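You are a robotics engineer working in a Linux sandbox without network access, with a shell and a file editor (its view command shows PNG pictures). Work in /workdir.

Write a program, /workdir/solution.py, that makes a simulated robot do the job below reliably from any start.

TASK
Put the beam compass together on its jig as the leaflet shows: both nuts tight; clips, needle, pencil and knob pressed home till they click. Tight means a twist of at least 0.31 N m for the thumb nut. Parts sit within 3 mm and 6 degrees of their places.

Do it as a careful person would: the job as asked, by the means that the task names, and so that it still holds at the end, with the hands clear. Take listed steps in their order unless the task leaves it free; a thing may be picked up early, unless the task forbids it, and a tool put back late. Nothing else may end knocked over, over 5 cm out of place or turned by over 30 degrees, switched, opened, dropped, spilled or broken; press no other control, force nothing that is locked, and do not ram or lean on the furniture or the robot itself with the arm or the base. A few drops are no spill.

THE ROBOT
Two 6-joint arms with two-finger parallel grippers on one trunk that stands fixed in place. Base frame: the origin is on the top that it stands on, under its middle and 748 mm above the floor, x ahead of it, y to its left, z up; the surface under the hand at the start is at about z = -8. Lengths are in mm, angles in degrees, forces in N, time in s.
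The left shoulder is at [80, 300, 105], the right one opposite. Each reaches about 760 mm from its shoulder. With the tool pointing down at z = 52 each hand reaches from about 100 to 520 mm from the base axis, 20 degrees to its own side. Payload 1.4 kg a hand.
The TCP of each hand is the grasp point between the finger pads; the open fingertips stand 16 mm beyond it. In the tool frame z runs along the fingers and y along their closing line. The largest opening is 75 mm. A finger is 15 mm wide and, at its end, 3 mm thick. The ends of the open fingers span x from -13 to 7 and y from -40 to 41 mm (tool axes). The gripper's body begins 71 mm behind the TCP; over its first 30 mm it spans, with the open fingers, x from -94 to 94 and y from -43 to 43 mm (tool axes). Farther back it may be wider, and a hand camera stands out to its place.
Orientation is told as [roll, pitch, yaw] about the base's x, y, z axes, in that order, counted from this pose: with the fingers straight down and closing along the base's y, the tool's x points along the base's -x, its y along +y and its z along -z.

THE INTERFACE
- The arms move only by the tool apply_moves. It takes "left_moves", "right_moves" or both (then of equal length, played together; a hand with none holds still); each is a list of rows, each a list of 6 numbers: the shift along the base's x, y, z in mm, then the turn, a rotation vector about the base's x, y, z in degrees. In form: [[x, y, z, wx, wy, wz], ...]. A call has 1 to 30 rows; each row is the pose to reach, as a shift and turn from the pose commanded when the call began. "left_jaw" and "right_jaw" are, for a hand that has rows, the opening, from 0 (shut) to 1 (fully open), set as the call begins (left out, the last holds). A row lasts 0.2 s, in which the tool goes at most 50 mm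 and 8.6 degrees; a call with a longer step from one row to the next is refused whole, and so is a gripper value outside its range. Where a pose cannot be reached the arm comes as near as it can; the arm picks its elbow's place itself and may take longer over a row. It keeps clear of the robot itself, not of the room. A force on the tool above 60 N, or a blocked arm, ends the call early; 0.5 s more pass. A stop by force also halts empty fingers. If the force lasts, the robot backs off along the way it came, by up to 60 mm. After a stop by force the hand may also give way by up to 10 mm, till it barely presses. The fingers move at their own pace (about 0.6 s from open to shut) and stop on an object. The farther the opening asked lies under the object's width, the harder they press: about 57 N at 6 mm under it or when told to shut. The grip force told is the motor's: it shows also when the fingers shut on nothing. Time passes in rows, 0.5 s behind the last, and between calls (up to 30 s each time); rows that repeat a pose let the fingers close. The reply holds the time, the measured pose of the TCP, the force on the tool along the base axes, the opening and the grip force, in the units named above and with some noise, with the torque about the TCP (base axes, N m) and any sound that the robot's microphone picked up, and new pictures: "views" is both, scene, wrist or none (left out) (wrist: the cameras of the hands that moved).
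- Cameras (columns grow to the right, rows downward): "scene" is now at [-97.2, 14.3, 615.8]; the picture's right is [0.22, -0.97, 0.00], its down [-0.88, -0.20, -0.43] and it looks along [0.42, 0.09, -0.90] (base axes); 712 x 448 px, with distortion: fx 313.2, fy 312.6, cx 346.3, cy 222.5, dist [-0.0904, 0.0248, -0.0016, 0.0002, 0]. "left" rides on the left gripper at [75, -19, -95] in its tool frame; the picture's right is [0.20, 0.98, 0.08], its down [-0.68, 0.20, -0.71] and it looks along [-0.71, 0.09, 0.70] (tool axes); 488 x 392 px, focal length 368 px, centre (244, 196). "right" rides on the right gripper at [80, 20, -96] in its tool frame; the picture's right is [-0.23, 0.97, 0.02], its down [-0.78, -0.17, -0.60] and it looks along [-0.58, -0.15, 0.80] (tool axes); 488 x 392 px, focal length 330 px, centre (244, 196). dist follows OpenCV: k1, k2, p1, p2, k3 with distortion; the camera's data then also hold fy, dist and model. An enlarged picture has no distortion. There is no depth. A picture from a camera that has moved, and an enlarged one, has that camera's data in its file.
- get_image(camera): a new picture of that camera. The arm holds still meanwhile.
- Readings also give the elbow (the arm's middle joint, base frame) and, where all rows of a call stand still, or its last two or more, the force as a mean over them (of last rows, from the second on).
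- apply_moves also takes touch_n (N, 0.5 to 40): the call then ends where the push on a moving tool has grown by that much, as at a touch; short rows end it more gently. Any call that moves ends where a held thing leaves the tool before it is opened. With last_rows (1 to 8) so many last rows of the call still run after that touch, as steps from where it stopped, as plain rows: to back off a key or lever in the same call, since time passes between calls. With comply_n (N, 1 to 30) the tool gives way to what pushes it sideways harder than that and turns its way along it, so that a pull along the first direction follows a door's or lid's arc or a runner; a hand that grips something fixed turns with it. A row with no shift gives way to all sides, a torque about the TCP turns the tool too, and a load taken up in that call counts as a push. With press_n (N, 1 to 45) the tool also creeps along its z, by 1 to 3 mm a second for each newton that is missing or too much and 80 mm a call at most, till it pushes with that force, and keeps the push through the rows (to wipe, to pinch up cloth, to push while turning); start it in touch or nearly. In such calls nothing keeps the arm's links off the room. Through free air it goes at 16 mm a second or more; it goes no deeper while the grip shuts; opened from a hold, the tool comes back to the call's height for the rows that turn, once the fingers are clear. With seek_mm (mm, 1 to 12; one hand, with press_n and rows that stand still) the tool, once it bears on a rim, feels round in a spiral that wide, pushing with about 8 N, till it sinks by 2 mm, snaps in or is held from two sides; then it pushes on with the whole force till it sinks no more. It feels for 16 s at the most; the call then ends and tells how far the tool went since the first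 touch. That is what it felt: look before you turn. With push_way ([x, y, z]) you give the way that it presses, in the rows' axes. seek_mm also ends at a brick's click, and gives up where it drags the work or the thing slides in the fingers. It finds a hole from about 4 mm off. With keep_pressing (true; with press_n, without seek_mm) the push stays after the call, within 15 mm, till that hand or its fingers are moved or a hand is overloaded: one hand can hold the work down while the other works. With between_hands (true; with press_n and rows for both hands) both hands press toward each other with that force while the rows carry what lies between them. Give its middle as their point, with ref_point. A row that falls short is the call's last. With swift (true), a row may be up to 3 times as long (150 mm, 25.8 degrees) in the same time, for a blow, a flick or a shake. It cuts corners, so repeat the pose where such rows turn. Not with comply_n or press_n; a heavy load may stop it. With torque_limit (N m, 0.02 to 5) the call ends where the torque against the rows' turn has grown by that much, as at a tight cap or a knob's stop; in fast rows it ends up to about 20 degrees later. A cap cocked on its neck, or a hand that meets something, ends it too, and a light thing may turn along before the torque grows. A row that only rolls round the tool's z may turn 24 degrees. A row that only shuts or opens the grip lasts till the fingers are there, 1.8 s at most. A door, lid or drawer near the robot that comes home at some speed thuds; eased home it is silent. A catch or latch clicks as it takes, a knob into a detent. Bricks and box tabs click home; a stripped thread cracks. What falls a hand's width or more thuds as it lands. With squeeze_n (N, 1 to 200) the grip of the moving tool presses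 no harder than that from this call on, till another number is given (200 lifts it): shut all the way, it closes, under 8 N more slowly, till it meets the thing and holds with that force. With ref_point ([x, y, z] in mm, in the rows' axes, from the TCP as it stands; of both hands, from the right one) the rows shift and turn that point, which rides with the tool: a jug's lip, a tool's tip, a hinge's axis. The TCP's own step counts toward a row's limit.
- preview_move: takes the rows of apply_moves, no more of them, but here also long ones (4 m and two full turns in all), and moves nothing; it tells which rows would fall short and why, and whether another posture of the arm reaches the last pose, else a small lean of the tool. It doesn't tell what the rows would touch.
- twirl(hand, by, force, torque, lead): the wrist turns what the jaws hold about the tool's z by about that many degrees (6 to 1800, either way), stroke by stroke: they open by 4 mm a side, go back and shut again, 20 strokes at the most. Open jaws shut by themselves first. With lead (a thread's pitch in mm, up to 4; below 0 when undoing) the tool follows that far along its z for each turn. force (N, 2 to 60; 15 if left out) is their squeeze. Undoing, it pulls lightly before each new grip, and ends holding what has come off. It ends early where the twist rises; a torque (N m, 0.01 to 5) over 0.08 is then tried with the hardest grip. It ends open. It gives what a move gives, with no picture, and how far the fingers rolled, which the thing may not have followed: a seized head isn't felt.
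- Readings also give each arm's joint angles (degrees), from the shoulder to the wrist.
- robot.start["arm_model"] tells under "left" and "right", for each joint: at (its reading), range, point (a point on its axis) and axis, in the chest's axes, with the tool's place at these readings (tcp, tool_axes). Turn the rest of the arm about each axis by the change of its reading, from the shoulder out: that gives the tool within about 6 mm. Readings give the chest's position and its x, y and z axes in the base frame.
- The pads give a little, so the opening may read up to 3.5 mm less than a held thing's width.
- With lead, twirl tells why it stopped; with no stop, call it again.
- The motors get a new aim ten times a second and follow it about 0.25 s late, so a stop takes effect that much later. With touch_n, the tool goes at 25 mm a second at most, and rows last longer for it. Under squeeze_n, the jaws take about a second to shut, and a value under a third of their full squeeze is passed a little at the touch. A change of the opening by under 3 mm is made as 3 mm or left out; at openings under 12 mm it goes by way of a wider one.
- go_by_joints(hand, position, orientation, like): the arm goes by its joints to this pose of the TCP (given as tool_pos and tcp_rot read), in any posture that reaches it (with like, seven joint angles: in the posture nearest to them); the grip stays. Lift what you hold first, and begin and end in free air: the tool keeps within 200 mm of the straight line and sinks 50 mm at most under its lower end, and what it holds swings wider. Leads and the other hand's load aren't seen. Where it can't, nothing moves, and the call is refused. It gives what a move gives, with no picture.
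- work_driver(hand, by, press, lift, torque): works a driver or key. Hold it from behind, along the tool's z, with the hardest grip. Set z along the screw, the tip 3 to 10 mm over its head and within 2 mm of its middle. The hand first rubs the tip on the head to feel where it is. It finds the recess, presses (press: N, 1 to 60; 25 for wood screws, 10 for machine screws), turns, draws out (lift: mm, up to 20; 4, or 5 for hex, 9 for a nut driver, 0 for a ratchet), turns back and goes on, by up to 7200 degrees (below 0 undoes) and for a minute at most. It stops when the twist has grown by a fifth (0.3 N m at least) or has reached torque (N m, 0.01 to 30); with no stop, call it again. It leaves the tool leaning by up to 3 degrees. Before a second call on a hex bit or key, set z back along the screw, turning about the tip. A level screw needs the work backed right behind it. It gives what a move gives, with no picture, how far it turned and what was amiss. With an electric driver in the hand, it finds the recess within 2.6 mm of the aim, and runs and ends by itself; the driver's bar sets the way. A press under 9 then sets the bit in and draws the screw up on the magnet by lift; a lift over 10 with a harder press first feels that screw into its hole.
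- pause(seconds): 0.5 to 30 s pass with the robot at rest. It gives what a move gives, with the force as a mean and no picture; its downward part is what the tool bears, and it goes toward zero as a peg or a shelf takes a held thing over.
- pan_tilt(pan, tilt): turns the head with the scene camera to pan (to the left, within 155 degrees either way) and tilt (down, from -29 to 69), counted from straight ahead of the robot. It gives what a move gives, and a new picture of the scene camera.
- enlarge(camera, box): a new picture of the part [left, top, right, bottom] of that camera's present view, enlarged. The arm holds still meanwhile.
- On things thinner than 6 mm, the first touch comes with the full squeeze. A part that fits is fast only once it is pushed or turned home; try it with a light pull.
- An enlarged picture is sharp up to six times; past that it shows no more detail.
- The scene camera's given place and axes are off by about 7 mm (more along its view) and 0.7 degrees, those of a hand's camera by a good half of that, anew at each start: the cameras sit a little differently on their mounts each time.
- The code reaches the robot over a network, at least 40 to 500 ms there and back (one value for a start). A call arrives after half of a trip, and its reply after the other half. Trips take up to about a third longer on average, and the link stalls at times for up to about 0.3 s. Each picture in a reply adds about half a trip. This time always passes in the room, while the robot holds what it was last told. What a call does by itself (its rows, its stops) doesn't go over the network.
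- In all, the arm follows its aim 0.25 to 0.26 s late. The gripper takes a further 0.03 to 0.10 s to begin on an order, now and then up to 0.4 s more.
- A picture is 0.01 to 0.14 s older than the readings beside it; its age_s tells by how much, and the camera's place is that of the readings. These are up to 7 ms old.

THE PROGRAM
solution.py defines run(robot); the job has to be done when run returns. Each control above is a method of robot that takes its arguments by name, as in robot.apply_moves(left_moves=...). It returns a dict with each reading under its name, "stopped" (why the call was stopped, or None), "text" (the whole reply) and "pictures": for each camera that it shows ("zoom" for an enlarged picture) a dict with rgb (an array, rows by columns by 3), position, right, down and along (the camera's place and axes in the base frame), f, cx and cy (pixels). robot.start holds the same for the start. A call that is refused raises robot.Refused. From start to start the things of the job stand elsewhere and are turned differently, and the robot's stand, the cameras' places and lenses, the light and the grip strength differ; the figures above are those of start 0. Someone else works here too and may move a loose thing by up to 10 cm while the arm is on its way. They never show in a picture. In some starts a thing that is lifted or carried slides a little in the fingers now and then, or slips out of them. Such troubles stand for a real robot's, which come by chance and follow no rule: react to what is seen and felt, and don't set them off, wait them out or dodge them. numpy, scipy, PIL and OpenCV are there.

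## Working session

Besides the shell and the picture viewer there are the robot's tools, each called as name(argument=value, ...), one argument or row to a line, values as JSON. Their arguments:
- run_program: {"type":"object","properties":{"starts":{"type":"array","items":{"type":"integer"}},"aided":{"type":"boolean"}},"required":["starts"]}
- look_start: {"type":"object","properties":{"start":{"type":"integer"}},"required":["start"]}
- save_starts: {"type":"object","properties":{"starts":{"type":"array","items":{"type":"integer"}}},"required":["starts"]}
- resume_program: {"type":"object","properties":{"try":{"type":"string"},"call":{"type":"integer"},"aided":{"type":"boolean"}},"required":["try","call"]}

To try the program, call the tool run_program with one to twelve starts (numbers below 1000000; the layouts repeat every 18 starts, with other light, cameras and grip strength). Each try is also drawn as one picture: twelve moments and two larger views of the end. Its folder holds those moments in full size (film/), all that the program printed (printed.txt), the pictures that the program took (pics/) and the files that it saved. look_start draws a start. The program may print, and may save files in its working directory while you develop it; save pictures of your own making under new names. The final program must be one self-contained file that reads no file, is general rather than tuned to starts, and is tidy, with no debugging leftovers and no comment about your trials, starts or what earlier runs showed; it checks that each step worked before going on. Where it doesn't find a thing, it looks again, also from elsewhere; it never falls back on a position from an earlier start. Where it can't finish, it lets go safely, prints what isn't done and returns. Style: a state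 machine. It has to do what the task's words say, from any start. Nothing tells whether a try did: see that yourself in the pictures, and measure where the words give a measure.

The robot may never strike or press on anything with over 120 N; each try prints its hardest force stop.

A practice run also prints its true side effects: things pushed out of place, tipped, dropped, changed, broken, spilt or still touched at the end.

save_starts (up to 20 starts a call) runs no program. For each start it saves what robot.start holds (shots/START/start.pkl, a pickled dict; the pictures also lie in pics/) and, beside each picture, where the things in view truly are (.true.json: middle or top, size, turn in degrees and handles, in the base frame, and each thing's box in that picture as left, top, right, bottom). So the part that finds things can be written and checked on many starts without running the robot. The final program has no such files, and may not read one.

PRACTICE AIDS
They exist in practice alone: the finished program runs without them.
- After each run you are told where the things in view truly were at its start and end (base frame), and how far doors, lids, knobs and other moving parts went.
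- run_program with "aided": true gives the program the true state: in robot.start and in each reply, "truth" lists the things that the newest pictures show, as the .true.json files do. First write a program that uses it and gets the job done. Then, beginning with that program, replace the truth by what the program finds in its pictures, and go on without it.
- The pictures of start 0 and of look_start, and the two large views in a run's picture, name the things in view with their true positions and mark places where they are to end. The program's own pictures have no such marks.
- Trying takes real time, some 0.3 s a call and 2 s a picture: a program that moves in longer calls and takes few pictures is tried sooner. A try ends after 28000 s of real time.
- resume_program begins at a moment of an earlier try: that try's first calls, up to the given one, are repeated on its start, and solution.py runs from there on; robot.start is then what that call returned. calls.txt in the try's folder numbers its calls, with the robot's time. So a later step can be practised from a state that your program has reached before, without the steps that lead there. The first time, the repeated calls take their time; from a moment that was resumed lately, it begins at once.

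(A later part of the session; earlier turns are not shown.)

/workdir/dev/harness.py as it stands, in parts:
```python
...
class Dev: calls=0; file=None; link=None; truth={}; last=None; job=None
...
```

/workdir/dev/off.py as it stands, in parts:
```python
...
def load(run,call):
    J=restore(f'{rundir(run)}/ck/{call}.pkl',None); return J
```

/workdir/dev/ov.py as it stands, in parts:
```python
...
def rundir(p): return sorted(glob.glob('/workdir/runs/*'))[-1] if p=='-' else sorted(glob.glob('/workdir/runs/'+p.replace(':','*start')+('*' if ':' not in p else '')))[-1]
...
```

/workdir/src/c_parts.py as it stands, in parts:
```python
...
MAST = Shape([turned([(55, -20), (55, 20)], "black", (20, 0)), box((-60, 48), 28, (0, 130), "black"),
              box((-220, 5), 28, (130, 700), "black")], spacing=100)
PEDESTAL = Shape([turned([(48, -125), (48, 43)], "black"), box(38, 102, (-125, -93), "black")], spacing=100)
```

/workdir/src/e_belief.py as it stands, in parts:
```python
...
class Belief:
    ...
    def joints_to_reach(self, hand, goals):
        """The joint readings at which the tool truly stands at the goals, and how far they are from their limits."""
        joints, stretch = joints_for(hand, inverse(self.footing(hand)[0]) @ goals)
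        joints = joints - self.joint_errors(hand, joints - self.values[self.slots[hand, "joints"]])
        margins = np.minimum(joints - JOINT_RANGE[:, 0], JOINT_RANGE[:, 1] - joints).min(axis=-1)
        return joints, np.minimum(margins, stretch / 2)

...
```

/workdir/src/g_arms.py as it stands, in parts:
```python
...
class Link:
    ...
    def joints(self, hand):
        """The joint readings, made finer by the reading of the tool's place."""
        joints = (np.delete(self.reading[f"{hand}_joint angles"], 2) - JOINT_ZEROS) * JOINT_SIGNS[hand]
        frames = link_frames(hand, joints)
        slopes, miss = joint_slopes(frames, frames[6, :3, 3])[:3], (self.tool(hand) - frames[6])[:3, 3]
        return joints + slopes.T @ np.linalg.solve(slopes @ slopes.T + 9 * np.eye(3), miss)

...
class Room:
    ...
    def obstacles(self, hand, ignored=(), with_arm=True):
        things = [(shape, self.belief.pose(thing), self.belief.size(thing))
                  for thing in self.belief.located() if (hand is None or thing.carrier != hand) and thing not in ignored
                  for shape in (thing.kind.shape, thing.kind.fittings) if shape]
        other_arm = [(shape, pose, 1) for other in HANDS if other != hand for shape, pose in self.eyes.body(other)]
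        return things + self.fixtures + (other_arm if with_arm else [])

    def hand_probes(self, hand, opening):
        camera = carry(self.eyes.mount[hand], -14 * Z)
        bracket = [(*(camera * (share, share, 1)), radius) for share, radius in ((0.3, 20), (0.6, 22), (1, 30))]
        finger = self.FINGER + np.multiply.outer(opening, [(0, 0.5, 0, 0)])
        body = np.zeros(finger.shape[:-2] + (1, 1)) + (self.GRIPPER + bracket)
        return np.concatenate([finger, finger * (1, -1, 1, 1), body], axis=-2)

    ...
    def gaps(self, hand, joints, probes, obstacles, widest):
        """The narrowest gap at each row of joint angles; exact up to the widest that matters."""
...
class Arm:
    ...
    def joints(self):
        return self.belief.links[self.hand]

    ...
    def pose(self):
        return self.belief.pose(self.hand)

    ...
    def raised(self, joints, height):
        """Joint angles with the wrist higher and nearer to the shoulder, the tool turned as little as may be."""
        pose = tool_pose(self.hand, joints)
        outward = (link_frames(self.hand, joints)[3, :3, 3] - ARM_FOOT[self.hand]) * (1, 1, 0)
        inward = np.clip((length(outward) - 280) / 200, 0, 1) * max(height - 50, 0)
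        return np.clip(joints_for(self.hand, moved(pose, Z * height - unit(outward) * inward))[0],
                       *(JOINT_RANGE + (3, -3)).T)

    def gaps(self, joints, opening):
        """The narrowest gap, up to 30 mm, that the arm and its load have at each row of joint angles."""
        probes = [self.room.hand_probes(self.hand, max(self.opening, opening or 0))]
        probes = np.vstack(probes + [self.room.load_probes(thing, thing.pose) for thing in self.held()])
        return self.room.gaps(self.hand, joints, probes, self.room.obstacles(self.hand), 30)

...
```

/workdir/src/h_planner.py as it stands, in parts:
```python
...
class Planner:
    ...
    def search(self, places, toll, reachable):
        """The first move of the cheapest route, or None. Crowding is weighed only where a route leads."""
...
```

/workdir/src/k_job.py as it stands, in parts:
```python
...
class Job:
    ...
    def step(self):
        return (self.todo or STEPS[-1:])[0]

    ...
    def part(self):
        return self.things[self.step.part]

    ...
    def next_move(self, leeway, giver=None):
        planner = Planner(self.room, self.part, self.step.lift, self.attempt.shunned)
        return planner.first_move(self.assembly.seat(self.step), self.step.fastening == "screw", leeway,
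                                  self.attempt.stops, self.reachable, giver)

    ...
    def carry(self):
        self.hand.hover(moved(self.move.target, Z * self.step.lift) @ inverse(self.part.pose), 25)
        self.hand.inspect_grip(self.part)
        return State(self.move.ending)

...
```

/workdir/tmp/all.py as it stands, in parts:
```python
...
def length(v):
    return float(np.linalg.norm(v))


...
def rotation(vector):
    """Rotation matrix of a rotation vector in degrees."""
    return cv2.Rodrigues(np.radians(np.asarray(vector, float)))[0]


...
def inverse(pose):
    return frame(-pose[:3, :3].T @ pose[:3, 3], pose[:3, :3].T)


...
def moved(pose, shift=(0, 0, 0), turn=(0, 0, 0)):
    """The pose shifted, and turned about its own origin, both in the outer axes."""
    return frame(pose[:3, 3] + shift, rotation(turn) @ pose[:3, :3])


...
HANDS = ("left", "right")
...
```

```bash
cd /workdir && cat exp/why.py; cat dev/off.py; cat dev/lg.sh dev/tr.sh dev/rg.sh; grep -h TROUBLE runs/040_start1{36,39,43,41,38}/log.txt | cut -c1-150
```

```text
exec(open('/workdir/dev/off.py').read())
def why(J):
    B=J.belief; t=J.part; s=J.step; P=Planner(J.room,t,s.lift,J.attempt.shunned)
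    if t.carrier in HANDS: P.add_present_grip()
    O=P.options(P.pose@P.twins); G=P.options(J.assembly.seat(s)@P.twins); print(t.name,t.carrier,carry(inverse(J.room.table()),J.eyes.corners(t))[:,2].min().round(1),B.pose(t)[:3,3].round(),'up',B.pose(t)[2,:3].round(2))
    for side,h in enumerate(HANDS):
      for nm,Q in(('at',O),('goal',G)):
        o=[]
        for i in np.argsort(Q.costs[side].ravel())[:5*len(P.twins):len(P.twins)]:
            v,g=np.unravel_index(i,Q.costs[side].shape)
            if Q.costs[side,v,g]<np.inf:
                q=B.joints_to_reach(h,Q.tools[v,g])[0]; pr=J.room.hand_probes(h,P.widths[g]+8); gs=[J.room.gaps(h,q,pr,[ob],5)[0] for ob in P.obstacles]; k=np.argmin(gs); nmz=[x.name for x in J.things.values() if x.kind.shape is P.obstacles[k][0]]
                o.append(f"{Q.costs[side,v,g]:.0f}/{angle_between(Q.tools[v,g][:3,2],-Z):.0f}d/{gs[k]:.0f}{(nmz or ['fix'])[0][:8]}")
        print('  ',h,nm,*o)
for a in sys.argv[1:]:
    r,c=a.split('@'); c=int(c) if c else max(int(f[:-4]) for f in os.listdir(rundir(r)+'/ck')); print(a,end=' '); why(load(r,c))
# exec this: loads src and harness, gives load(run,call)
import glob,os,sys,types
os.chdir('/workdir/tmp')
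for f in sorted(glob.glob('/workdir/src/*.py'))+['/workdir/dev/harness.py']: exec(compile(open(f).read(),f,'exec'))
sys.path.insert(0,'/workdir/dev'); from ov import rundir
def load(run,call):
    J=restore(f'{rundir(run)}/ck/{call}.pkl',None); return J
#!/bin/bash
# lg.sh run pattern-to-drop
d=$(python3 -c "import sys;sys.path.insert(0,'/workdir/dev');from ov import rundir;print(rundir('$1'))"); grep -Ev "${2:-xxxx}" $d/log.txt | sed 's/\. / /g; s/\.\]/]/g; s/  */ /g; s/\[ /[/g; s/ \]/]/g; s/-0\([] ]\)/0\1/g' | cut -c1-${3:-170}
#!/bin/bash
# tr.sh run 'trouble regex' nlines [drop] [width] [max]: context before each matching trouble
/workdir/dev/lg.sh $1 "${4:-see|CHECKP}" ${5:-110} | cut -d' ' -f1,3- | grep -B$3 -m${6:-3} -E "TROUBLE.*($2)" | sed 's/\([0-9]\.[0-9]\)[0-9]/\1/g'
#!/bin/bash
# rg.sh run from to [drop] [width]
/workdir/dev/lg.sh $1 "${4:-nudge|CHECKP}" ${5:-120} | awk -v a=$2 -v b=$3 '$1>=a && $1<=b' | cut -d' ' -f1,3-
624 1112s TROUBLE take the right hand does not get into place
784 1374s TROUBLE take the clip 2 is not where it should be
1169 1954s TROUBLE press the right arm did not get there: stopped in row 4 (right hand): the arm was blocked; the commanded pose is now the measured o
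1264 2103s TROUBLE press the left arm did not get there: stopped in row 3 (right hand): the arm was blocked; the commanded pose is now the measured on
1385 2276s TROUBLE press the right arm did not get there: out of reach
1510 2461s TROUBLE press the right arm did not get there: stopped in row 4 (right hand): the arm was blocked; the commanded pose is now the measured o
1640 2690s TROUBLE take the knob is not where it should be
1681 2746s TROUBLE take the knob is not where it should be
1715 2796s TROUBLE take the knob is not where it should be
1752 2858s TROUBLE take the knob is not where it should be
1788 2911s TROUBLE take the knob is not where it should be
1822 2963s TROUBLE take the knob is not where it should be
1852 3009s TROUBLE take the knob is not where it should be
1885 3064s TROUBLE take the knob is not where it should be
381 552s TROUBLE place the pad 2 sticks on its way down
419 602s TROUBLE place the pad 2 sticks on its way down
626 961s TROUBLE approach the nut 2 is not where it was
704 1085s TROUBLE plan no hand can bring the nut 2 to its place
974 1537s TROUBLE press the left hand does not get into place
1163 1840s TROUBLE take the right hand does not get into place
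1500 2383s TROUBLE take the knob is not where it should be
1546 2469s TROUBLE take the knob is not where it should be
369 626s TROUBLE insert the pad 1 does not enter
422 702s TROUBLE insert the pad 1 does not enter
737 1262s TROUBLE screw the left hand does not get into place
994 1804s TROUBLE take the clip 2 is not where it should be
1032 1865s TROUBLE take the clip 2 is not where it should be
1298 2370s TROUBLE verify the pencil is not where it should be
1319 2409s TROUBLE plan no hand can bring the pencil to its place
1494 2709s TROUBLE locate the pencil was not found
1508 2746s TROUBLE plan no hand can bring the pencil to its place
1674 3026s TROUBLE locate the pencil was not found
1688 3063s TROUBLE plan no hand can bring the pencil to its place
1856 3346s TROUBLE locate the pencil was not found
1870 3382s TROUBLE plan no hand can bring the pencil to its place
684 1082s TROUBLE take the left hand does not get into place
730 1156s TROUBLE take the clip 1 is not where it should be
766 1213s TROUBLE carry the left arm has no free way
770 1218s TROUBLE carry the left arm has no free way
773 1223s TROUBLE put_back the left arm has no free way
780 1236s TROUBLE set_down the left hand does not get into place
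821 1285s TROUBLE carry the left arm has no free way
825 1290s TROUBLE carry the left arm has no free way
515 765s TROUBLE approach the nut 2 is not where it was
1004 1526s TROUBLE approach the needle is not where it was
1082 1634s TROUBLE approach the needle is not where it was
1230 1826s TROUBLE locate the needle was not found
1299 1903s TROUBLE approach the needle is not where it was
1317 1913s TROUBLE approach the needle is not where it was
1334 1928s TROUBLE approach the needle is not where it was
1480 2124s TROUBLE locate the needle was not found
1552 2213s TROUBLE approach the needle is not where it was
```

```bash
cd /workdir && dev/rg.sh 040:141 640 830 'nudge|CHECKP|see|photo|exam|preview' 150
```

```text
641 PLAN clip 1 right set_down cost 23.0 open 0 lean 7/7 cpu 1.6
647 miss [-1.24 -0.55 0.64 0 0.15 -0.27] F [-0.8 -2.7 0.4]
647 aim 1 0.4
648 dip 7.2 5.7 [-1.4 -2.3 -0.5]
661 PLAN clip 1 left insert cost 14.9 open 37 lean 52/37 cpu 1.6
663 PLAN clip 1 left insert cost 13.8 open 37 lean 52/37 cpu 0.2
669 miss [1.25 1.37 0.35 -3.67 3.65 -2.57] F [0 -0.3 0.8]
671 miss [-3.55 0.26 5.88 -3.33 3.36 -1.75] F [-0.3 2.6 -0.3]
673 miss [-1.65 -0.36 3.15 -3.16 3.43 -1.72] F [0 2.4 -1.4]
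675 miss [-2.02 0.69 1.96 -6.89 2.94 -4.16] F [-1 2.9 -1.7]
677 miss [-0.63 0.8 1.81 0.32 3.78 0.75] F [0.7 0 -0.1]
679 miss [0.74 -0.78 0.96 -3.11 3.83 -1.49] F [-2.4 1.8 -0.3]
681 miss [-0.53 1.35 3.02 -3.47 3.78 -1.36] F [-1 0.8 -0.5]
684 miss [1.02 -4.02 -0.2 -8.03 4.14 -2.74] F [-0.2 2.7 -0.3]
684 aim 8 5.4
684 TROUBLE take the left hand does not get into place
701 PLAN clip 1 left insert cost 18.8 open 37 lean 24/37 cpu 5.7
703 PLAN clip 1 left insert cost 27.1 open 25 lean 17/45 cpu 2.2
712 miss [-0.67 -0.65 -0.81 0.05 1.12 1.22] F [1.3 -2.4 -0.1]
712 aim 1 0.8
714 miss [-0.96 -1.02 1.19 0.16 -0.06 0.1] F [-0.7 -0.3 2.1]
716 miss [-1.16 -0.99 1.44 0.09 -0.03 0.1] F [-1.3 0.3 1.3]
718 miss [-1.1 -1.01 1.32 0.1 -0.03 0.09] F [-0.4 -0.1 2.9]
720 miss [-1.33 -0.91 0.18 0.16 -0.31 0.21] F [-0.6 2.3 0.7]
722 miss [-1.49 -0.84 0.43 0.17 -0.35 0.22] F [0 -0.7 1.8]
724 miss [-1.59 -0.83 0.56 0.15 -0.37 0.23] F [-1 -1.4 0.9]
726 miss [-1.62 -0.81 0.68 0.17 -0.34 0.22] F [-0.7 0.8 0.4]
728 miss [-1.71 -0.79 0.77 0.16 -0.36 0.23] F [-1.7 -0.1 0.4]
728 aim 8 1.4
730 TROUBLE take the clip 1 is not where it should be
752 PLAN clip 1 left insert cost 32.4 open 37 lean 48/45 cpu 7.8
754 PLAN clip 1 left insert cost 29.2 open 37 lean 55/37 cpu 2.7
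760 miss [-0.7 -0.71 0.04 0.41 0.07 0.39] F [0.7 0.3 0.6]
760 aim 1 0.4
762 miss [0.47 1.22 0.37 -0.5 0.65 0.23] F [-1.5 2.2 0]
762 aim 1 0.8
766 PLAN clip 1 left insert cost 3.2 open 0 lean 56/34 cpu 0.0
766 TROUBLE carry the left arm has no free way
770 PLAN clip 1 left insert cost 3.2 open 0 lean 56/34 cpu 0.0
770 TROUBLE carry the left arm has no free way
773 TROUBLE put_back the left arm has no free way
780 miss [71.99 -5.35 -4.5 2.12 12.73 2.65] F [-7.2 7.7 10.9]
780 aim 1 24.0
780 TROUBLE set_down the left hand does not get into place
787 miss [-0.08 -1.2 -0.28 0.18 -0.26 0.02] F [0.4 1.7 0]
787 aim 1 0.4
788 dip 6.4 6.1 [1.4 0.3 1.9]
803 PLAN clip 1 left insert cost 20.1 open 37 lean 52/38 cpu 4.2
807 PLAN clip 1 left insert cost 19.7 open 37 lean 45/45 cpu 2.8
813 miss [-1.49 0.27 0.11 -0.16 -0.05 0.06] F [-0.3 1.8 0.1]
813 aim 1 0.7
815 miss [1.41 -0.43 0.26 0.1 0.14 0.08] F [-2 0.5 -0.5]
817 miss [0.78 0.1 0.33 -0.1 0 -0.01] F [-0.3 2.6 -1.7]
817 aim 2 0.7
821 PLAN clip 1 left insert cost 4.0 open 0 lean 45/38 cpu 0.0
821 TROUBLE carry the left arm has no free way
825 PLAN clip 1 left insert cost 4.0 open 0 lean 45/38 cpu 0.0
825 TROUBLE carry the left arm has no free way
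825 Traceback (most recent call last):
825 END cpu 117
```

```bash
cd /workdir && ls runs/040_start141/ck | sort -n | tr '\n' ' ' | tail -c 300; cat > exp/fw.py <<'E'
exec(open('/workdir/dev/off.py').read())
def who(J,h,q,pr):
    obs=J.room.obstacles(h); gs=[J.room.gaps(h,q,pr,[ob],30)[0] for ob in obs]; k=np.argmin(gs)
    nm=[x.name for x in J.things.values() if obs[k][0] in (x.kind.shape,x.kind.fittings)]
    return round(gs[k],1),(nm or [{id(MAST):'mast',id(PEDESTAL):'ped'}.get(id(obs[k][0]),'arm')])[0]
r,c=sys.argv[1].split('@'); J=load(r,int(c)); B=J.belief; print(J.state)
J.reachable=lambda *a:True
m=J.next_move(3); h=m.hand; A=J.hands[h].arm
tool=moved(m.target,Z*J.step.lift)@inverse(J.part.pose); q=B.joints_to_reach(h,tool)[0]
pr=J.room.hand_probes(h,A.opening)
print('now',A.joints.round(),A.pose[:3,3].round(),A.gaps([A.joints],None),who(J,h,A.joints,pr))
for up in (0,25,50,75,105):
    qq=A.raised(q,up); print(up,qq.round(),A.gaps([qq],None),who(J,h,qq,pr))
goal=A.raised(q,25)
for height in (0, 40, 80, 130, 190, 260):
    corners = [A.joints, *(A.raised(end, height) for end in (A.joints, goal) if height), goal]
    path = np.vstack([np.linspace(a, b, 3 + int(np.abs(b - a).max() / 3)) for a, b in zip(corners, corners[1:])])
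    g=A.gaps(path,None); k=g.argmin(); print(height,k,len(path),g.min().round(1),path[k].round(),who(J,h,path[k],pr))
E
python3 exp/fw.py 040:141@766
```

```text
pkl 301.pkl 318.pkl 328.pkl 340.pkl 343.pkl 360.pkl 371.pkl 383.pkl 385.pkl 394.pkl 468.pkl 478.pkl 494.pkl 496.pkl 511.pkl 618.pkl 629.pkl 641.pkl 644.pkl 651.pkl 663.pkl 684.pkl 689.pkl 703.pkl 730.pkl 736.pkl 754.pkl 766.pkl 770.pkl 773.pkl 777.pkl 780.pkl 784.pkl 791.pkl 807.pkl 821.pkl 825.pkl State.RECOVER
now [-55.  -6.  53. -99.   8.  -7.] [283.  11.  60.] [3.98] (np.float64(4.0), 'beam')
0 [ -7.  -1.  27. -27. -35.  97.] [4.36] (np.float64(18.1), 'beam')
25 [ -7.  -2.  22. -21. -35.  97.] [15.92] (np.float64(30.9), 'nut 1')
50 [ -7.  -2.  17. -15. -35.  97.] [152.83] (np.float64(165.8), 'jig')
75 [ -7.  -2.  11. -10. -35.  97.] [177.83] (np.float64(190.8), 'jig')
105 [ -7.  -1.   3.  -5. -35.  97.] [208.56] (np.float64(221.5), 'jig')
0 16 37 -11.1 [-33.  -4.  39. -64. -11.  39.] (np.float64(-11.1), 'needle head')
40 25 49 -8.3 [-29.  -6.  29. -48. -15.  48.] (np.float64(-8.3), 'nut 1')
80 5 56 -2.9 [-55. -11.  46. -87.   8.  -7.] (np.float64(-0.6), 'beam')
130 3 65 -3.2 [-55.  -8.  48. -91.   8.  -7.] (np.float64(-3.2), 'beam')
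190 3 78 -3.1 [-55.  -8.  46. -91.   8.  -7.] (np.float64(-3.1), 'beam')
260 3 95 -3.2 [-55.  -7.  45. -90.   8.  -7.] (np.float64(-3.2), 'beam')
```

```bash
cd /workdir && ls runs/040_start138 runs/040_start138/film; dev/rg.sh 040:138 500 1010 'nudge|CHECKP|see|photo|exam|preview|miss|push|dip| wind|torque' 130; grep -n "truth\|true" dev/harness.py | head
```

```text
runs/040_start138:
calls.txt
ck
film
film.png
lags.txt
log.txt
ov
pics
printed.txt
solution.py

runs/040_start138/film:
00_0s.png
01_435s.png
02_1363s.png
03_1637s.png
04_1831s.png
05_1862s.png
06_1943s.png
07_1965s.png
08_2142s.png
09_2157s.png
10_2170s.png
11_2215s.png
511 VERIFY nut 1 [0 0 -0.1 -0.1 0.1 0]
515 TROUBLE approach the nut 2 is not where it was
552 PLAN nut 2 left set_down cost 15.0 open 50 lean 32/30 cpu 4.1
554 PLAN nut 2 left set_down cost 13.0 open 50 lean 32/30 cpu 3.4
560 aim 1 0.4
564 aim 2 0.4
568 PLAN nut 2 left set_down cost 11.4 open 0 lean 33/32 cpu 3.4
573 aim 1 0.3
588 PLAN nut 2 left insert cost 4.7 open 50 lean 8/8 cpu 1.2
590 PLAN nut 2 left insert cost 2.9 open 50 lean 7/8 cpu 0.4
596 aim 1 0.5
598 aim 1 0.7
602 PLAN nut 2 left insert cost 1.0 open 0 lean 7/8 cpu 0.2
614 aim 3 0.7
616 INSERT nut 2 [0.2 0.2 7.2 0 1.6 0]
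628 aim 4 0.2
639 aim 2 0.2
650 aim 2 0.7
661 aim 2 0.4
674 aim 3 0.2
687 aim 3 0.6
700 aim 3 0.5
716 VERIFY nut 2 [-0.1 0 -0.1 -0.7 -1 0]
725 PLAN clip 1 right set_down cost 21.0 open 35 lean 31/45 cpu 7.1
727 PLAN clip 1 right set_down cost 20.3 open 35 lean 31/45 cpu 4.6
733 aim 1 0.8
737 aim 2 1.0
741 PLAN clip 1 right set_down cost 14.3 open 0 lean 32/44 cpu 1.7
746 aim 1 0.3
759 PLAN clip 1 left insert cost 3.0 open 35 lean 30/30 cpu 1.3
761 PLAN clip 1 left insert cost 2.6 open 35 lean 22/22 cpu 0.1
777 aim 6 0.6
781 aim 2 0.9
785 PLAN clip 1 left insert cost 1.6 open 0 lean 22/25 cpu 0.0
792 aim 1 1.0
794 INSERT clip 1 [-0.7 -0.3 3.7 -2.6 0.8 0.1]
798 PLACE clip 1 [-0.5 0.1 3.5 -0.1 0 0.2]
800 VERIFY clip 1 [0 0 1.3 0.6 0.2 0.3]
809 aim 2 0.3
815 aim 3 0.6
816 PLAN clip 1 right insert cost 6.9 open 26 lean 30/0 cpu 0.8
823 aim 1 0.7
825 aim 1 0.8
830 CALL apply_moves {'swift': False} heard: snap
836 PLAN clip 1 left insert cost 1.4 open 35 lean 22/0 cpu 0.5
838 VERIFY clip 1 [-0.6 -0.1 -0.1 0.3 2.4 0.6]
841 tipped [0 0.1 -0.2 0.3 0.3 0]
842 tipped [0.1 -0.3 0.4 -0.4 -1.5 0]
850 PLAN clip 2 right set_down cost 18.0 open 35 lean 31/45 cpu 4.7
852 PLAN clip 2 right set_down cost 16.9 open 35 lean 31/45 cpu 2.2
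858 aim 1 0.7
866 aim 4 0.6
870 PLAN clip 2 right set_down cost 13.7 open 0 lean 31/43 cpu 1.5
876 aim 1 0.4
888 PLAN clip 2 right insert cost 1.7 open 35 lean 15/15 cpu 1.3
890 PLAN clip 2 right insert cost 2.1 open 35 lean 15/15 cpu 0.1
896 aim 1 0.4
898 aim 1 0.7
902 PLAN clip 2 right insert cost 0.7 open 0 lean 14/17 cpu 0.0
914 aim 3 0.5
916 INSERT clip 2 [0.5 -0.4 0.9 -1.9 -2 -0.3]
920 PLACE clip 2 [0.2 -0.2 3.4 -0.1 0.8 0.2]
922 VERIFY clip 2 [0.6 -0.1 1.2 0.5 -2.1 -0.3]
929 aim 1 0.4
931 aim 1 0.2
932 PLAN clip 2 left insert cost 6.8 open 26 lean 25/0 cpu 0.5
941 aim 2 0.7
943 aim 1 0.9
950 CALL apply_moves {'swift': False} heard: snap
956 PLAN clip 2 right insert cost 1.7 open 35 lean 28/0 cpu 0.7
958 VERIFY clip 2 [0.8 0 -0.1 0.6 -1.9 -0.3]
961 tipped [-0.2 0.1 -0.3 0.2 0.5 0]
962 tipped [0.1 -0.5 0.3 -0.4 -1.1 0]
1004 TROUBLE approach the needle is not where it was
6:class Dev: calls=0; file=None; link=None; truth={}; last=None; job=None
15:    for t in r.get('truth') or []: Dev.truth[t['name'],tuple(t.get('centre',()))]=dict(t,call=Dev.calls)
18:        extra=[l for l in r['text'].split('\n') if l and not re.match(r'(time_s|left_|right_|chest|head pan|truth|stops so far|.*joints allow)',l)]
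50:    with open(f'ck/{Dev.calls}.pkl','wb') as f: P(f).dump((job,Dev.calls,Dev.truth))
55:    job,Dev.calls,Dev.truth=U(open(path,'rb')).load(); Dev.link=job.link
```

```bash
cd /workdir && cat > exp/tt.py <<'E'
exec(open('/workdir/dev/off.py').read())
r,name=sys.argv[1:3]; last=None
cs=sorted(int(f[:-4]) for f in os.listdir(rundir(r)+'/ck')); J=load(r,cs[-1])
for k,t in Dev.truth.items():
    if re.search(name,k[0]) and (last is None or length(np.array(k[1])-last)>float(sys.argv[3])): print(k,t['call']); last=np.array(k[1])
E
python3 exp/tt.py 040:138 'needle$|needle pin|point' 1.5 | head -30; python3 - <<'E'
exec(open('/workdir/dev/off.py').read())
J=load('040:138',1004); print({k[0] for k in Dev.truth})
for n,t in J.things.items(): print(n, J.belief.pose(t)[:3,3].round() if t.located else None)
E
```

```text
('compass needle', (212.0, -201.0, 59.0)) 747
('compass needle', (179.0, -242.0, 4.0)) 1485
{'wooden knob', 'needle head', 'head board', 'end clip', 'thumb nut', 'pressure pad', 'compass needle', 'beam board', 'laundry tray', 'compass leaflet', 'pencil head', 'white t-shirt', 'light switch rocker', 'compass jig', 'flag', 'compass beam', 'holder pencil'}
jig [267.  67.  -6.]
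leaflet [563.  87. 123.]
beam board [ 331. -167.   -5.]
needle head [267. 137.  47.]
pencil head [267.  -4.  46.]
pencil [ 216. -141.    5.]
needle None
pad 1 [267. 138.  82.]
pad 2 [267.  -3.  82.]
nut 1 [267. 137.  89.]
nut 2 [267.  -4.  89.]
clip 1 [267. 173.  68.]
clip 2 [267. -38.  68.]
knob [381. -91.  12.]
beam [267.  67.  67.]
head board [249. 358.  -4.]
```

View /workdir/runs/040_start138/film.png

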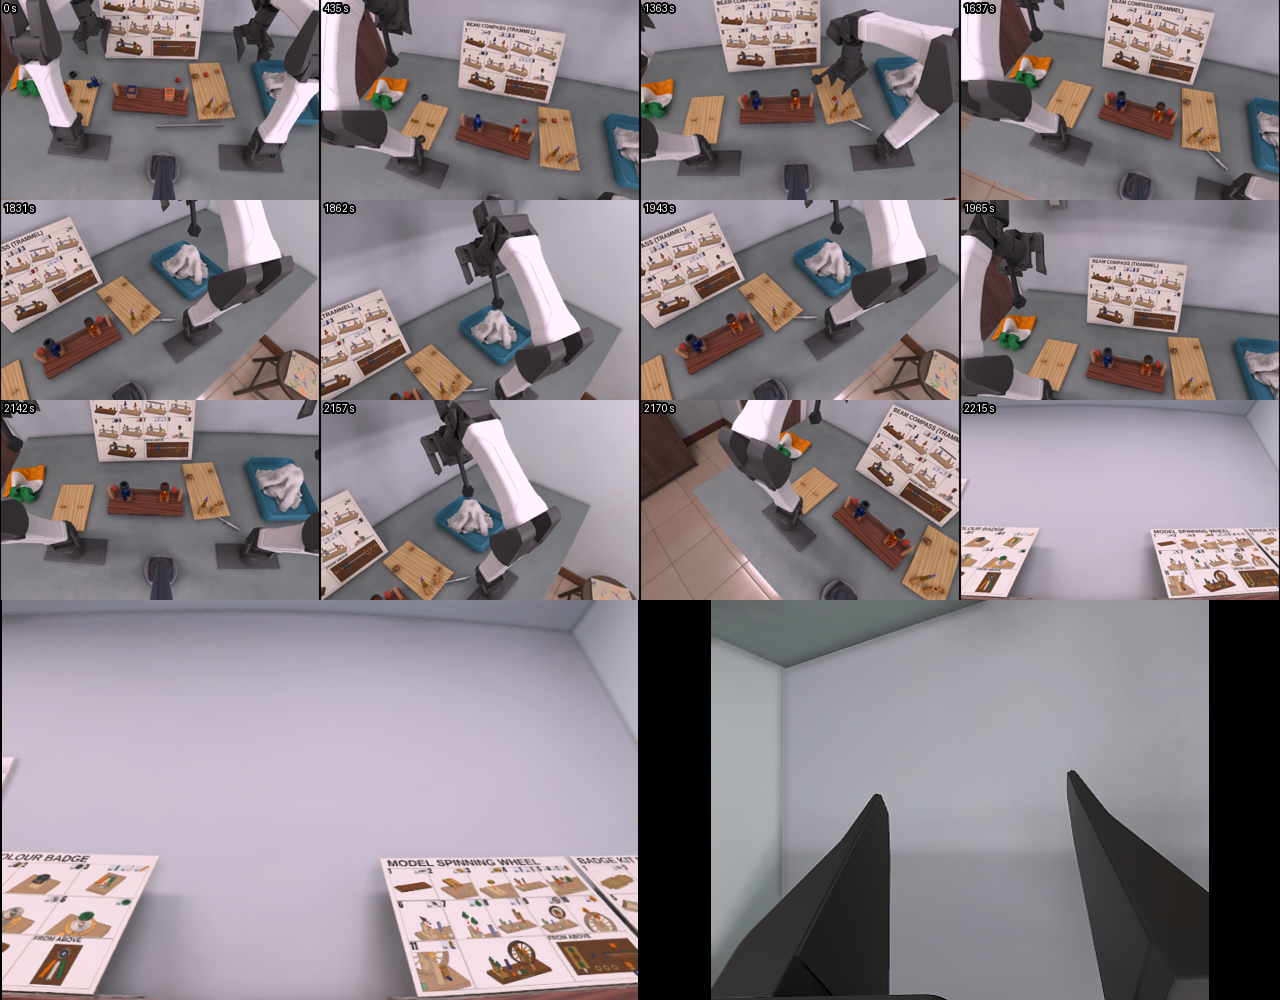

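```bash
cd /workdir && dev/lg.sh 040:138 'xxx' 130 | grep -E "(see|exam).*(needle [^h]|pencil [^h])" | head -12; cat dev/ov2.py; ls runs/040_start138/pics | sed -n '1,6p'; ls runs/040_start138/pics | wc -l;  ls runs/040_start138/ov | wc -l; sed -n '1,48p' dev/harness.py
```

```text
27 31s exam scene pencil 0.8 [217 -146 57] up [0 0 1]
28 31s exam scene pencil 0.81 [218 -146 55] up [0 0 1]
28 31s see scene pencil True [0.81 e0.85 b0.87 c0.88 sh0.73 su0] d 0.0mm 0.5deg
29 31s exam scene needle 0.45 [215 -145 56] up [0 0 1]
30 31s exam scene needle 0.69 [211 -204 57] up [0.1 0 1]
30 31s see scene needle True [0.68 e0.74 b0.76 c0.83 sh1.00 su0] d 1.1mm 1.2deg
277 384s see right pencil True [0.84 e0.86 b0.87 c0.95 sh0.72 su2] d 5.1mm 1.1deg
277 384s see right needle None d 0.0mm 0.0deg
283 388s see right pencil True [0.88 e0.90 b0.91 c0.94 sh0.60 su0] d 0.8mm 1.3deg
283 388s see right needle None d 0.0mm 0.0deg
744 1160s see right pencil True [0.89 e0.93 b0.93 c0.90 sh0.61 su1] d 1.9mm 0.3deg
746 1163s see right pencil True [0.98 e0.99 b0.99 c1.00 sh0.19 su0] d 1.3mm 0.0deg
import sys,glob,cv2,numpy as np,os
sys.path.insert(0,'/workdir/dev'); from ov import rundir
# ov2.py cols width run calls... run calls...
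cols=int(sys.argv[1]); w=int(sys.argv[2]); h=int(w*.8); ims=[]
for a in sys.argv[3:]:
    if ':' in a: d=rundir(a); tag=a.split(':')[1]; continue
    fs=sorted(glob.glob(d+'/ov/*.jpg'),key=lambda f:abs(int(os.path.basename(f)[:4])-int(a)+.1)); f=fs[0]
    im=cv2.imread(f); H,W=im.shape[:2]; c=max(0,(W-int(H/.8))//2); im=cv2.resize(im[:,c:W-c],(w,h),interpolation=cv2.INTER_AREA); im=np.uint8(255*(im/255.)**.8); cv2.putText(im,tag+':'+os.path.basename(f)[:4],(2,12),0,.45,(0,255,255)); ims.append(im)
cols=min(cols,len(ims)); ims+=[ims[0]*0]*(-len(ims)%cols); cv2.imwrite('/workdir/tmp/a.png',np.vstack([np.hstack(ims[i:i+cols]) for i in range(0,len(ims),cols)]))
000_left.json
000_left.png
000_right.json
000_right.png
000_scene.json
000_scene.png
1982
372


# ===================== development harness (not part of the final program)
import pickle, os, sys, time, traceback, re
np.set_printoptions(precision=2, suppress=True, linewidth=200)
class Dev: calls=0; file=None; link=None; truth={}; last=None; job=None
def log(*a):
    if Dev.file is None: Dev.file=open('log.txt','w',buffering=1)
    print(f"{Dev.calls} {Dev.link.reading['time_s'] if Dev.link else 0:.0f}s",*a,file=Dev.file)
_call=Link.call
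def call(self,name,**k):
    Dev.link=self; Dev.calls+=1
    try: r=_call(self,name,**k)
    except Trouble as e: log('REFUSED',e); raise
    for t in r.get('truth') or []: Dev.truth[t['name'],tuple(t.get('centre',()))]=dict(t,call=Dev.calls)
    if name=='preview_move' and 'short' in r['text']: log('  preview',r['text'][:330].replace('\n',' | '))
    if name not in('enlarge','get_image','preview_move'):
        extra=[l for l in r['text'].split('\n') if l and not re.match(r'(time_s|left_|right_|chest|head pan|truth|stops so far|.*joints allow)',l)]
        if r['stopped'] or (extra and name!='pan_tilt') or name in('twirl',) or 'sound' in r: log('  CALL',name,{a:b for a,b in k.items() if 'moves' not in a},' | '.join(extra)[:400])
    return r
Link.call=call
_sight=Eyes.sight
def sight(self,pic,t,*a):
    s=_sight(self,pic,t,*a); Dev.sights=getattr(Dev,'sights',[])[-3:]+[s]; return s
Eyes.sight=sight
_observe=Eyes.observe
def observe(self,pic,t):
    Dev.sights=[]; B=self.belief; M0,S0=B.relative(self.viewer(pic),t); D0=B.doubt(S0); r=_observe(self,pic,t); M,_=B.relative(self.viewer(pic),t)
    d=step_between(M0,M)
    log('   see',pic.camera,t.name,r,' '.join(f'[{s.score:.2f} e{s.edges:.2f} b{s.bare_edges:.2f} c{s.colour:.2f} sh{s.share:.2f} su{s.surprise:.0f}]' for s in Dev.sights if s),f'd {length(d[:3]):.1f}mm {length(d[3:]):.1f}deg')
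    if DUMP: 
        os.makedirs('dump',exist_ok=True); sh={id(v):k for k,v in _shared().items()}
        pickle.dump(dict(camera=pic.camera,white=pic.white,f=pic.focal,c=pic.centre+.5,jpg=cv2.imencode('.jpg',pic.rgb[...,::-1],[1,95,cv2.IMWRITE_JPEG_SAMPLING_FACTOR,cv2.IMWRITE_JPEG_SAMPLING_FACTOR_444])[1],kind=sh[id(t.kind)],M0=M0,M=M,doubt=D0,ok=r,best=max(filter(None,Dev.sights),key=lambda s:s.score).pose if any(Dev.sights) else None,
            screens=[(_shapes()[id(a)],b,c) for a,b,c in self.screens(pic,t,M0)]),open(f'dump/{Dev.calls:04d}_{t.name.replace(" ","")}.pkl','wb'))
    if OVERLAYS:
        if not hasattr(pic,'ov'): pic.ov=pic.rgb.copy(); pic.n=Dev.calls
        o=Outline(pic,t.kind.shape,M,self.screens(pic,t,M),600); q=np.round(o.pixels).astype(int)
        for dx,dy in((0,0),(1,0),(0,1),(1,1)): pic.ov[q[:,1]+dy,q[:,0]+dx]=(0,255,0) if r else (255,0,255)
        os.makedirs('ov',exist_ok=True); cv2.imwrite(f'ov/{pic.n:04d}.jpg',pic.ov[...,::-1])
    return r
Eyes.observe=observe
OVERLAYS=True; DUMP=False
def _shapes(): return {**{id(v.shape):k+'.shape' for k,v in globals().items() if isinstance(v,Kind)},**{id(v):f'FINGERS[{k}]' for k,v in FINGERS.items()},**{id(v):f'ARM_BODY[{k}]' for k,v in ARM_BODY.items()},id(CAMERA_BODY):'CAMERA_BODY'}
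def _shared(): return {k:v for k,v in globals().items() if isinstance(v,(Kind,Shape)) or (isinstance(v,type) and v.__module__==Kind.__module__)}
def checkpoint(job,tag):
    ids={id(v):k for k,v in _shared().items()}; ids[id(job.link.robot)]='robot'; ids[id(job.finder.tiles)]='tiles'
    class P(pickle.Pickler):
        def persistent_id(s,o): return ids.get(id(o))
```

```bash
cd /workdir && dev/lg.sh 040:138 'xxx' 130 | grep -E "(see|exam).*(needle [^h]|pencil [^h])" | sed -n '11,22p'; python3 dev/ov2.py 4 330 040:138 30 277 283 744 746 749 757 846
```

```text
744 1160s see right pencil True [0.89 e0.93 b0.93 c0.90 sh0.61 su1] d 1.9mm 0.3deg
746 1163s see right pencil True [0.98 e0.99 b0.99 c1.00 sh0.19 su0] d 1.3mm 0.0deg
746 1163s see right needle True [0.80 e0.82 b0.82 c0.96 sh0.18 su3] d 4.9mm 1.9deg
758 1184s see left pencil True [0.64 e0.73 b0.76 c0.72 sh0.26 su2] [0.71 e0.76 b0.76 c0.89 sh0.25 su4] d 1.7mm 0.3deg
758 1184s see left needle None d 0.0mm 0.0deg
764 1189s see left pencil True [0.77 e0.81 b0.82 c0.88 sh0.31 su1] d 0.4mm 0.7deg
764 1189s see left needle None d 0.0mm 0.0deg
874 1346s see right pencil True [0.89 e0.93 b0.93 c0.91 sh0.62 su2] d 2.3mm 0.2deg
876 1350s see right pencil True [0.99 e0.99 b0.99 c1.00 sh0.13 su0] d 1.2mm 0.1deg
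887 1363s see right pencil True [0.96 e0.97 b0.97 c1.00 sh0.19 su1] d 0.5mm 0.2deg
887 1363s see right needle None [0.32 e0.32 b0.32 c1.00 sh0.14 su2] [0.36 e0.42 b0.42 c1.00 sh0.24 su20] d 0.0mm 0.0deg
893 1368s see right pencil True [0.95 e0.96 b0.96 c1.00 sh0.17 su1] d 1.2mm 0.1deg
```

View /workdir/tmp/a.png

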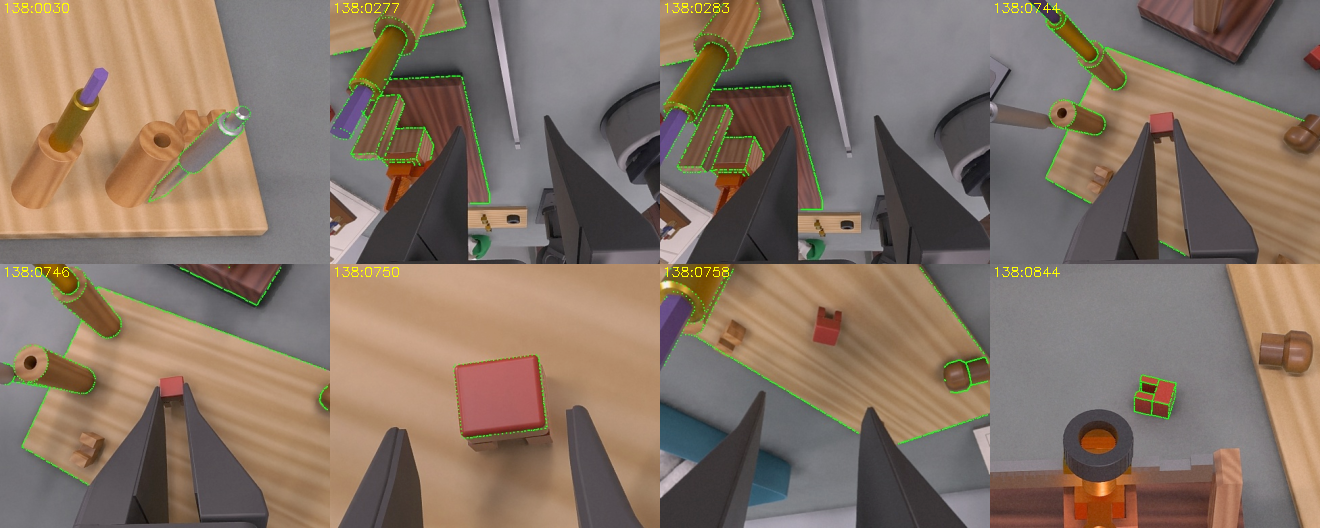

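```bash
cd /workdir && cat > exp/t2.py <<'E'
exec(open('/workdir/dev/off.py').read())
r='040:138'
for c in sorted(int(f[:-4]) for f in os.listdir(rundir(r)+'/ck')):
    if 725<=c<=890:
        J=load(r,c); t=J.things['needle']; B=J.belief
        ob=[(t.kind.shape,B.pose(t),B.scale)]
        print(c,J.state.name,[(k[1],v['call']) for k,v in Dev.truth.items() if k[0]=='compass needle'][-1],[k[1] for k in Dev.truth if k[0]=='beam board'][-1],[J.room.gaps(h,B.links[h],J.room.hand_probes(h,50),ob,100)[0].round() for h in HANDS])
E
python3 exp/t2.py; sed -n '745,790p' runs/040_start138/calls.txt | grep -v enlarge | cut -c1-110 | head -30; grep -n "heard" runs/040_start138/log.txt | cut -c1-140
```

```text
727 TAKE ((212.0, -201.0, 59.0), 727) (330.0, -170.0, 27.0) [np.float64(341.0), np.float64(17.0)]
741 CARRY ((212.0, -201.0, 59.0), 741) (330.0, -170.0, 27.0) [np.float64(341.0), np.float64(30.0)]
743 SET_DOWN ((212.0, -201.0, 59.0), 743) (330.0, -170.0, 27.0) [np.float64(341.0), np.float64(55.0)]
750 CHOOSE_STEP ((179.0, -242.0, 4.0), 750) (330.0, -170.0, 27.0) [np.float64(341.0), np.float64(31.0)]
761 TAKE ((179.0, -242.0, 4.0), 761) (330.0, -170.0, 27.0) [np.float64(47.0), np.float64(341.0)]
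785 CARRY ((179.0, -242.0, 4.0), 785) (330.0, -170.0, 27.0) [np.float64(27.0), np.float64(341.0)]
787 INSERT ((179.0, -242.0, 4.0), 787) (330.0, -170.0, 27.0) [np.float64(127.0), np.float64(341.0)]
800 BRACE ((179.0, -242.0, 4.0), 800) (330.0, -170.0, 27.0) [np.float64(102.0), np.float64(341.0)]
816 PRESS ((179.0, -242.0, 4.0), 816) (330.0, -170.0, 27.0) [np.float64(339.0), np.float64(76.0)]
838 CHOOSE_STEP ((179.0, -242.0, 4.0), 838) (330.0, -170.0, 27.0) [np.float64(96.0), np.float64(92.0)]
842 CHOOSE_STEP ((179.0, -242.0, 4.0), 842) (330.0, -170.0, 27.0) [np.float64(338.0), np.float64(339.0)]
852 TAKE ((179.0, -242.0, 4.0), 852) (330.0, -170.0, 27.0) [np.float64(338.0), np.float64(61.0)]
870 CARRY ((179.0, -242.0, 4.0), 870) (330.0, -170.0, 27.0) [np.float64(338.0), np.float64(22.0)]
873 SET_DOWN ((179.0, -242.0, 4.0), 873) (330.0, -170.0, 27.0) [np.float64(338.0), np.float64(53.0)]
880 CHOOSE_STEP ((179.0, -242.0, 4.0), 880) (331.0, -169.0, 27.0) [np.float64(338.0), np.float64(27.0)]
890 TAKE ((179.0, -242.0, 4.0), 890) (331.0, -169.0, 27.0) [np.float64(338.0), np.float64(50.0)]
745 1163.3 s apply_moves
747 1166.3 s apply_moves
748 1167.6 s apply_moves
749 1169.7 s apply_moves
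753 1176.4 s apply_moves
754 1176.6 s preview_move
755 1176.7 s preview_move
756 1177.6 s go_by_joints
757 1184.3 s apply_moves
760 1186.1 s preview_move
761 1186.3 s preview_move
762 1187.2 s go_by_joints
763 1189.3 s apply_moves
766 1193.2 s apply_moves
768 1194.7 s apply_moves
770 1196.7 s apply_moves
772 1198.8 s apply_moves
774 1200.8 s apply_moves
776 1202.8 s apply_moves
778 1205.6 s apply_moves
780 1207.6 s apply_moves
782 1209.4 s apply_moves
783 1211.7 s apply_moves
785 1212.2 s preview_move
786 1217.8 s apply_moves
790 1221.8 s apply_moves
980:830 1280s   CALL apply_moves {'swift': False} heard: snap
1157:950 1451s   CALL apply_moves {'swift': False} heard: snap
```

```bash
cd /workdir && cat exp/pl.py; ls shots | tr '\n' ' '; python3 - <<'E'
import json,glob
print(json.dumps(json.load(open(glob.glob('/workdir/shots/12/pics/*scene.true.json')[0])))[:700])
E
```

```text
# offline planning over the surveyed layouts
exec(open('/workdir/dev/off.py').read())
def make(l):
    J=Job(types.SimpleNamespace(start=pickle.load(open(f'/workdir/shots/{l}/start.pkl','rb')))); B=J.belief; sc,out,hi=pickle.load(open(f'/workdir/tmp/sv/{l}.pkl','rb')); B.values[0]=sc
    J.things['head board'].kind=Kind(Shape([slab(hi[0],(-hi[1],hi[1]),(1,8),'pine')]),[])
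    for n,p in out.items():
        if 'board' in n: p[2,3]=out['jig'][2,3]
        B.put(J.things[n],p,spread(1,1))
    for n in out:
        t=J.things[n]
        if t.kind.grips and t.kind not in(NEEDLE,PENCIL):
            c=J.eyes.corners(t); m=c.mean(0); m[2]=out['jig'][2,3]+4
            on=any(J.things[b].kind.shape.clearance(carry(inverse(out[b]),m[None])/sc)[0]<0 for b in('head board','beam board'))
            z=out['jig'][2,3]+8*sc*on
            if t.kind is BEAM and on and l not in(10,17): z+=9.3*sc
            B.put(t,moved(out[n],Z*(z-c[:,2].min())),spread(1,1))
    if not J.things['needle'].located: B.put(J.things['needle'],out['beam board']@frame(np.array((3.2,-117.1,12))*sc),spread(1,1))
    if not J.things['beam'].located: B.put(J.things['beam'],frame((162,-87,out['jig'][2,3]),Z*-84),spread(1,1))
    rng=np.random.default_rng(l+int(os.environ.get('SEED',0)))
    for h in HANDS: B.read_joints(h,PARKED[h]); s=B.slots[h,'joints']; B.values[s]=rng.normal(size=6)*[1.5,1.5,2,2.5,2,3]*('SEED' in os.environ)
    return J
if len(sys.argv)>1:
  for l in map(int,sys.argv[1:]):
    J=make(l); B=J.belief; o=[]; t0=time.process_time()
    for s in STEPS:
        t=J.things[s.part]; w=''
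        for k in range(5):
            if os.environ.get('ONLY') and s.part.split()[0] not in os.environ['ONLY']: break
            P=lambda lw:Planner(J.room,t,s.lift).first_move(J.assembly.seat(s),s.fastening=='screw',lw,k,lambda *a:True)
            m=P(2) or (w:=w+'!') and P(6)
            if m is None: w+='NONE'; break
            f=lambda p:f"{angle_between(p[:3,2],-Z)*(1 if p[2,0]<0.02 else -1):.0f}"
            w+=(f"{m.cost:.0f}" if k==0 else '>')+m.hand[0].upper()+(f"{f(B.pose(t)@m.tool)}/{f(m.target@m.tool)}" if m.cost>8 or k else '')
            B.put(t,m.place,spread(1,1))
            if m.ending=='insert': break
        J.assembly.expect(s)
        if w: o.append(s.part[0]+w)
    print(l,*o,f'{time.process_time()-t0:.0f}s',flush=True)
0 1 10 11 12 13 14 15 16 17 18 19 2 20 21 22 23 24 25 26 27 28 29 3 30 31 32 33 34 35 36 39 4 5 6 7 8 9 {"time_s": 0.0, "things": [{"name": "needle head", "centre": [303.0, 306.0, 31.0], "size": [22.0, 48.0, 51.0], "yaw": -148.0, "tilt": 0, "foot_top_z": [5.0, 57.0], "box": [219, 126, 248, 154]}, {"name": "pencil head", "centre": [263.0, 405.0, 31.0], "size": [22.0, 48.0, 51.0], "yaw": -67.0, "tilt": 0, "foot_top_z": [5.0, 57.0], "box": [171, 137, 185, 169]}, {"name": "compass beam", "centre": [162.0, -87.0, 4.0], "size": [243.0, 6.0, 15.0], "yaw": -84.0, "tilt": 0, "foot_top_z": [-3.0, 12.0], "box": [367, 238, 514, 249]}, {"name": "pressure pad", "centre": [223.0, 319.0, 16.0], "size": [30.0, 13.0, 7.0], "yaw": -88.0, "tilt": 0, "foot_top_z": [13.0, 20.0], "box": [204, 176, 223, 185]}, {"name
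```

```bash
cd /workdir && cat > exp/ds.py <<'E'
exec(open('/workdir/dev/off.py').read())
import json
kit=('head','compass','pad','nut','clip','pencil','knob','beam board')
for l in sorted(map(int,os.listdir('/workdir/shots'))):
    T=[t for f in glob.glob(f'/workdir/shots/{l}/pics/*.true.json') for t in json.load(open(f))['things']]
    jig=pickle.load(open(f'/workdir/tmp/sv/{l%18}.pkl','rb'))[1]['jig']
    best=[]
    for sp in [(-90,105,0),(0,105,0),(90,105,0),(0,-130,0)]:
        p=carry(jig,np.array(sp,float)); ds=[]
        for t in T:
            if not any(k in t['name'] for k in kit) and 'centre' in t and 'size' in t:
                d=rotation(-Z*t.get('yaw',0))@(p-t['centre']); ds.append((round(length(np.maximum(np.abs(d)-np.array(t['size'])/2,0))),t['name'][:10]))
        best.append(min(ds) if ds else (999,''))
    print(l,jig[:2,3].round(),min(best),end='; ')
E
python3 exp/ds.py
```

```text
0 [331.  54.] (351, 'laundry tr'); 1 [373. 223.] (361, 'laundry tr'); 2 [302.   4.] (999, ''); 3 [333.  17.] (999, ''); 4 [307.  34.] (352, 'laundry tr'); 5 [278.   0.] (999, ''); 6 [308.  41.] (999, ''); 7 [ 347. -130.] (999, ''); 8 [308.  25.] (362, 'laundry tr'); 9 [373. 313.] (354, 'laundry tr'); 10 [293.  76.] (361, 'laundry tr'); 11 [292.  23.] (999, ''); 12 [265.  61.] (343, 'laundry tr'); 13 [345.  54.] (999, ''); 14 [253.  24.] (364, 'laundry tr'); Traceback (most recent call last):
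  File "/workdir/exp/ds.py", line 6, in <module>
    jig=pickle.load(open(f'/workdir/tmp/sv/{l%18}.pkl','rb'))[1]['jig']
                    ~~~~^^^^^^^^^^^^^^^^^^^^^^^^^^^^^^^^^^^^
FileNotFoundError: [Errno 2] No such file or directory: '/workdir/tmp/sv/15.pkl'
```

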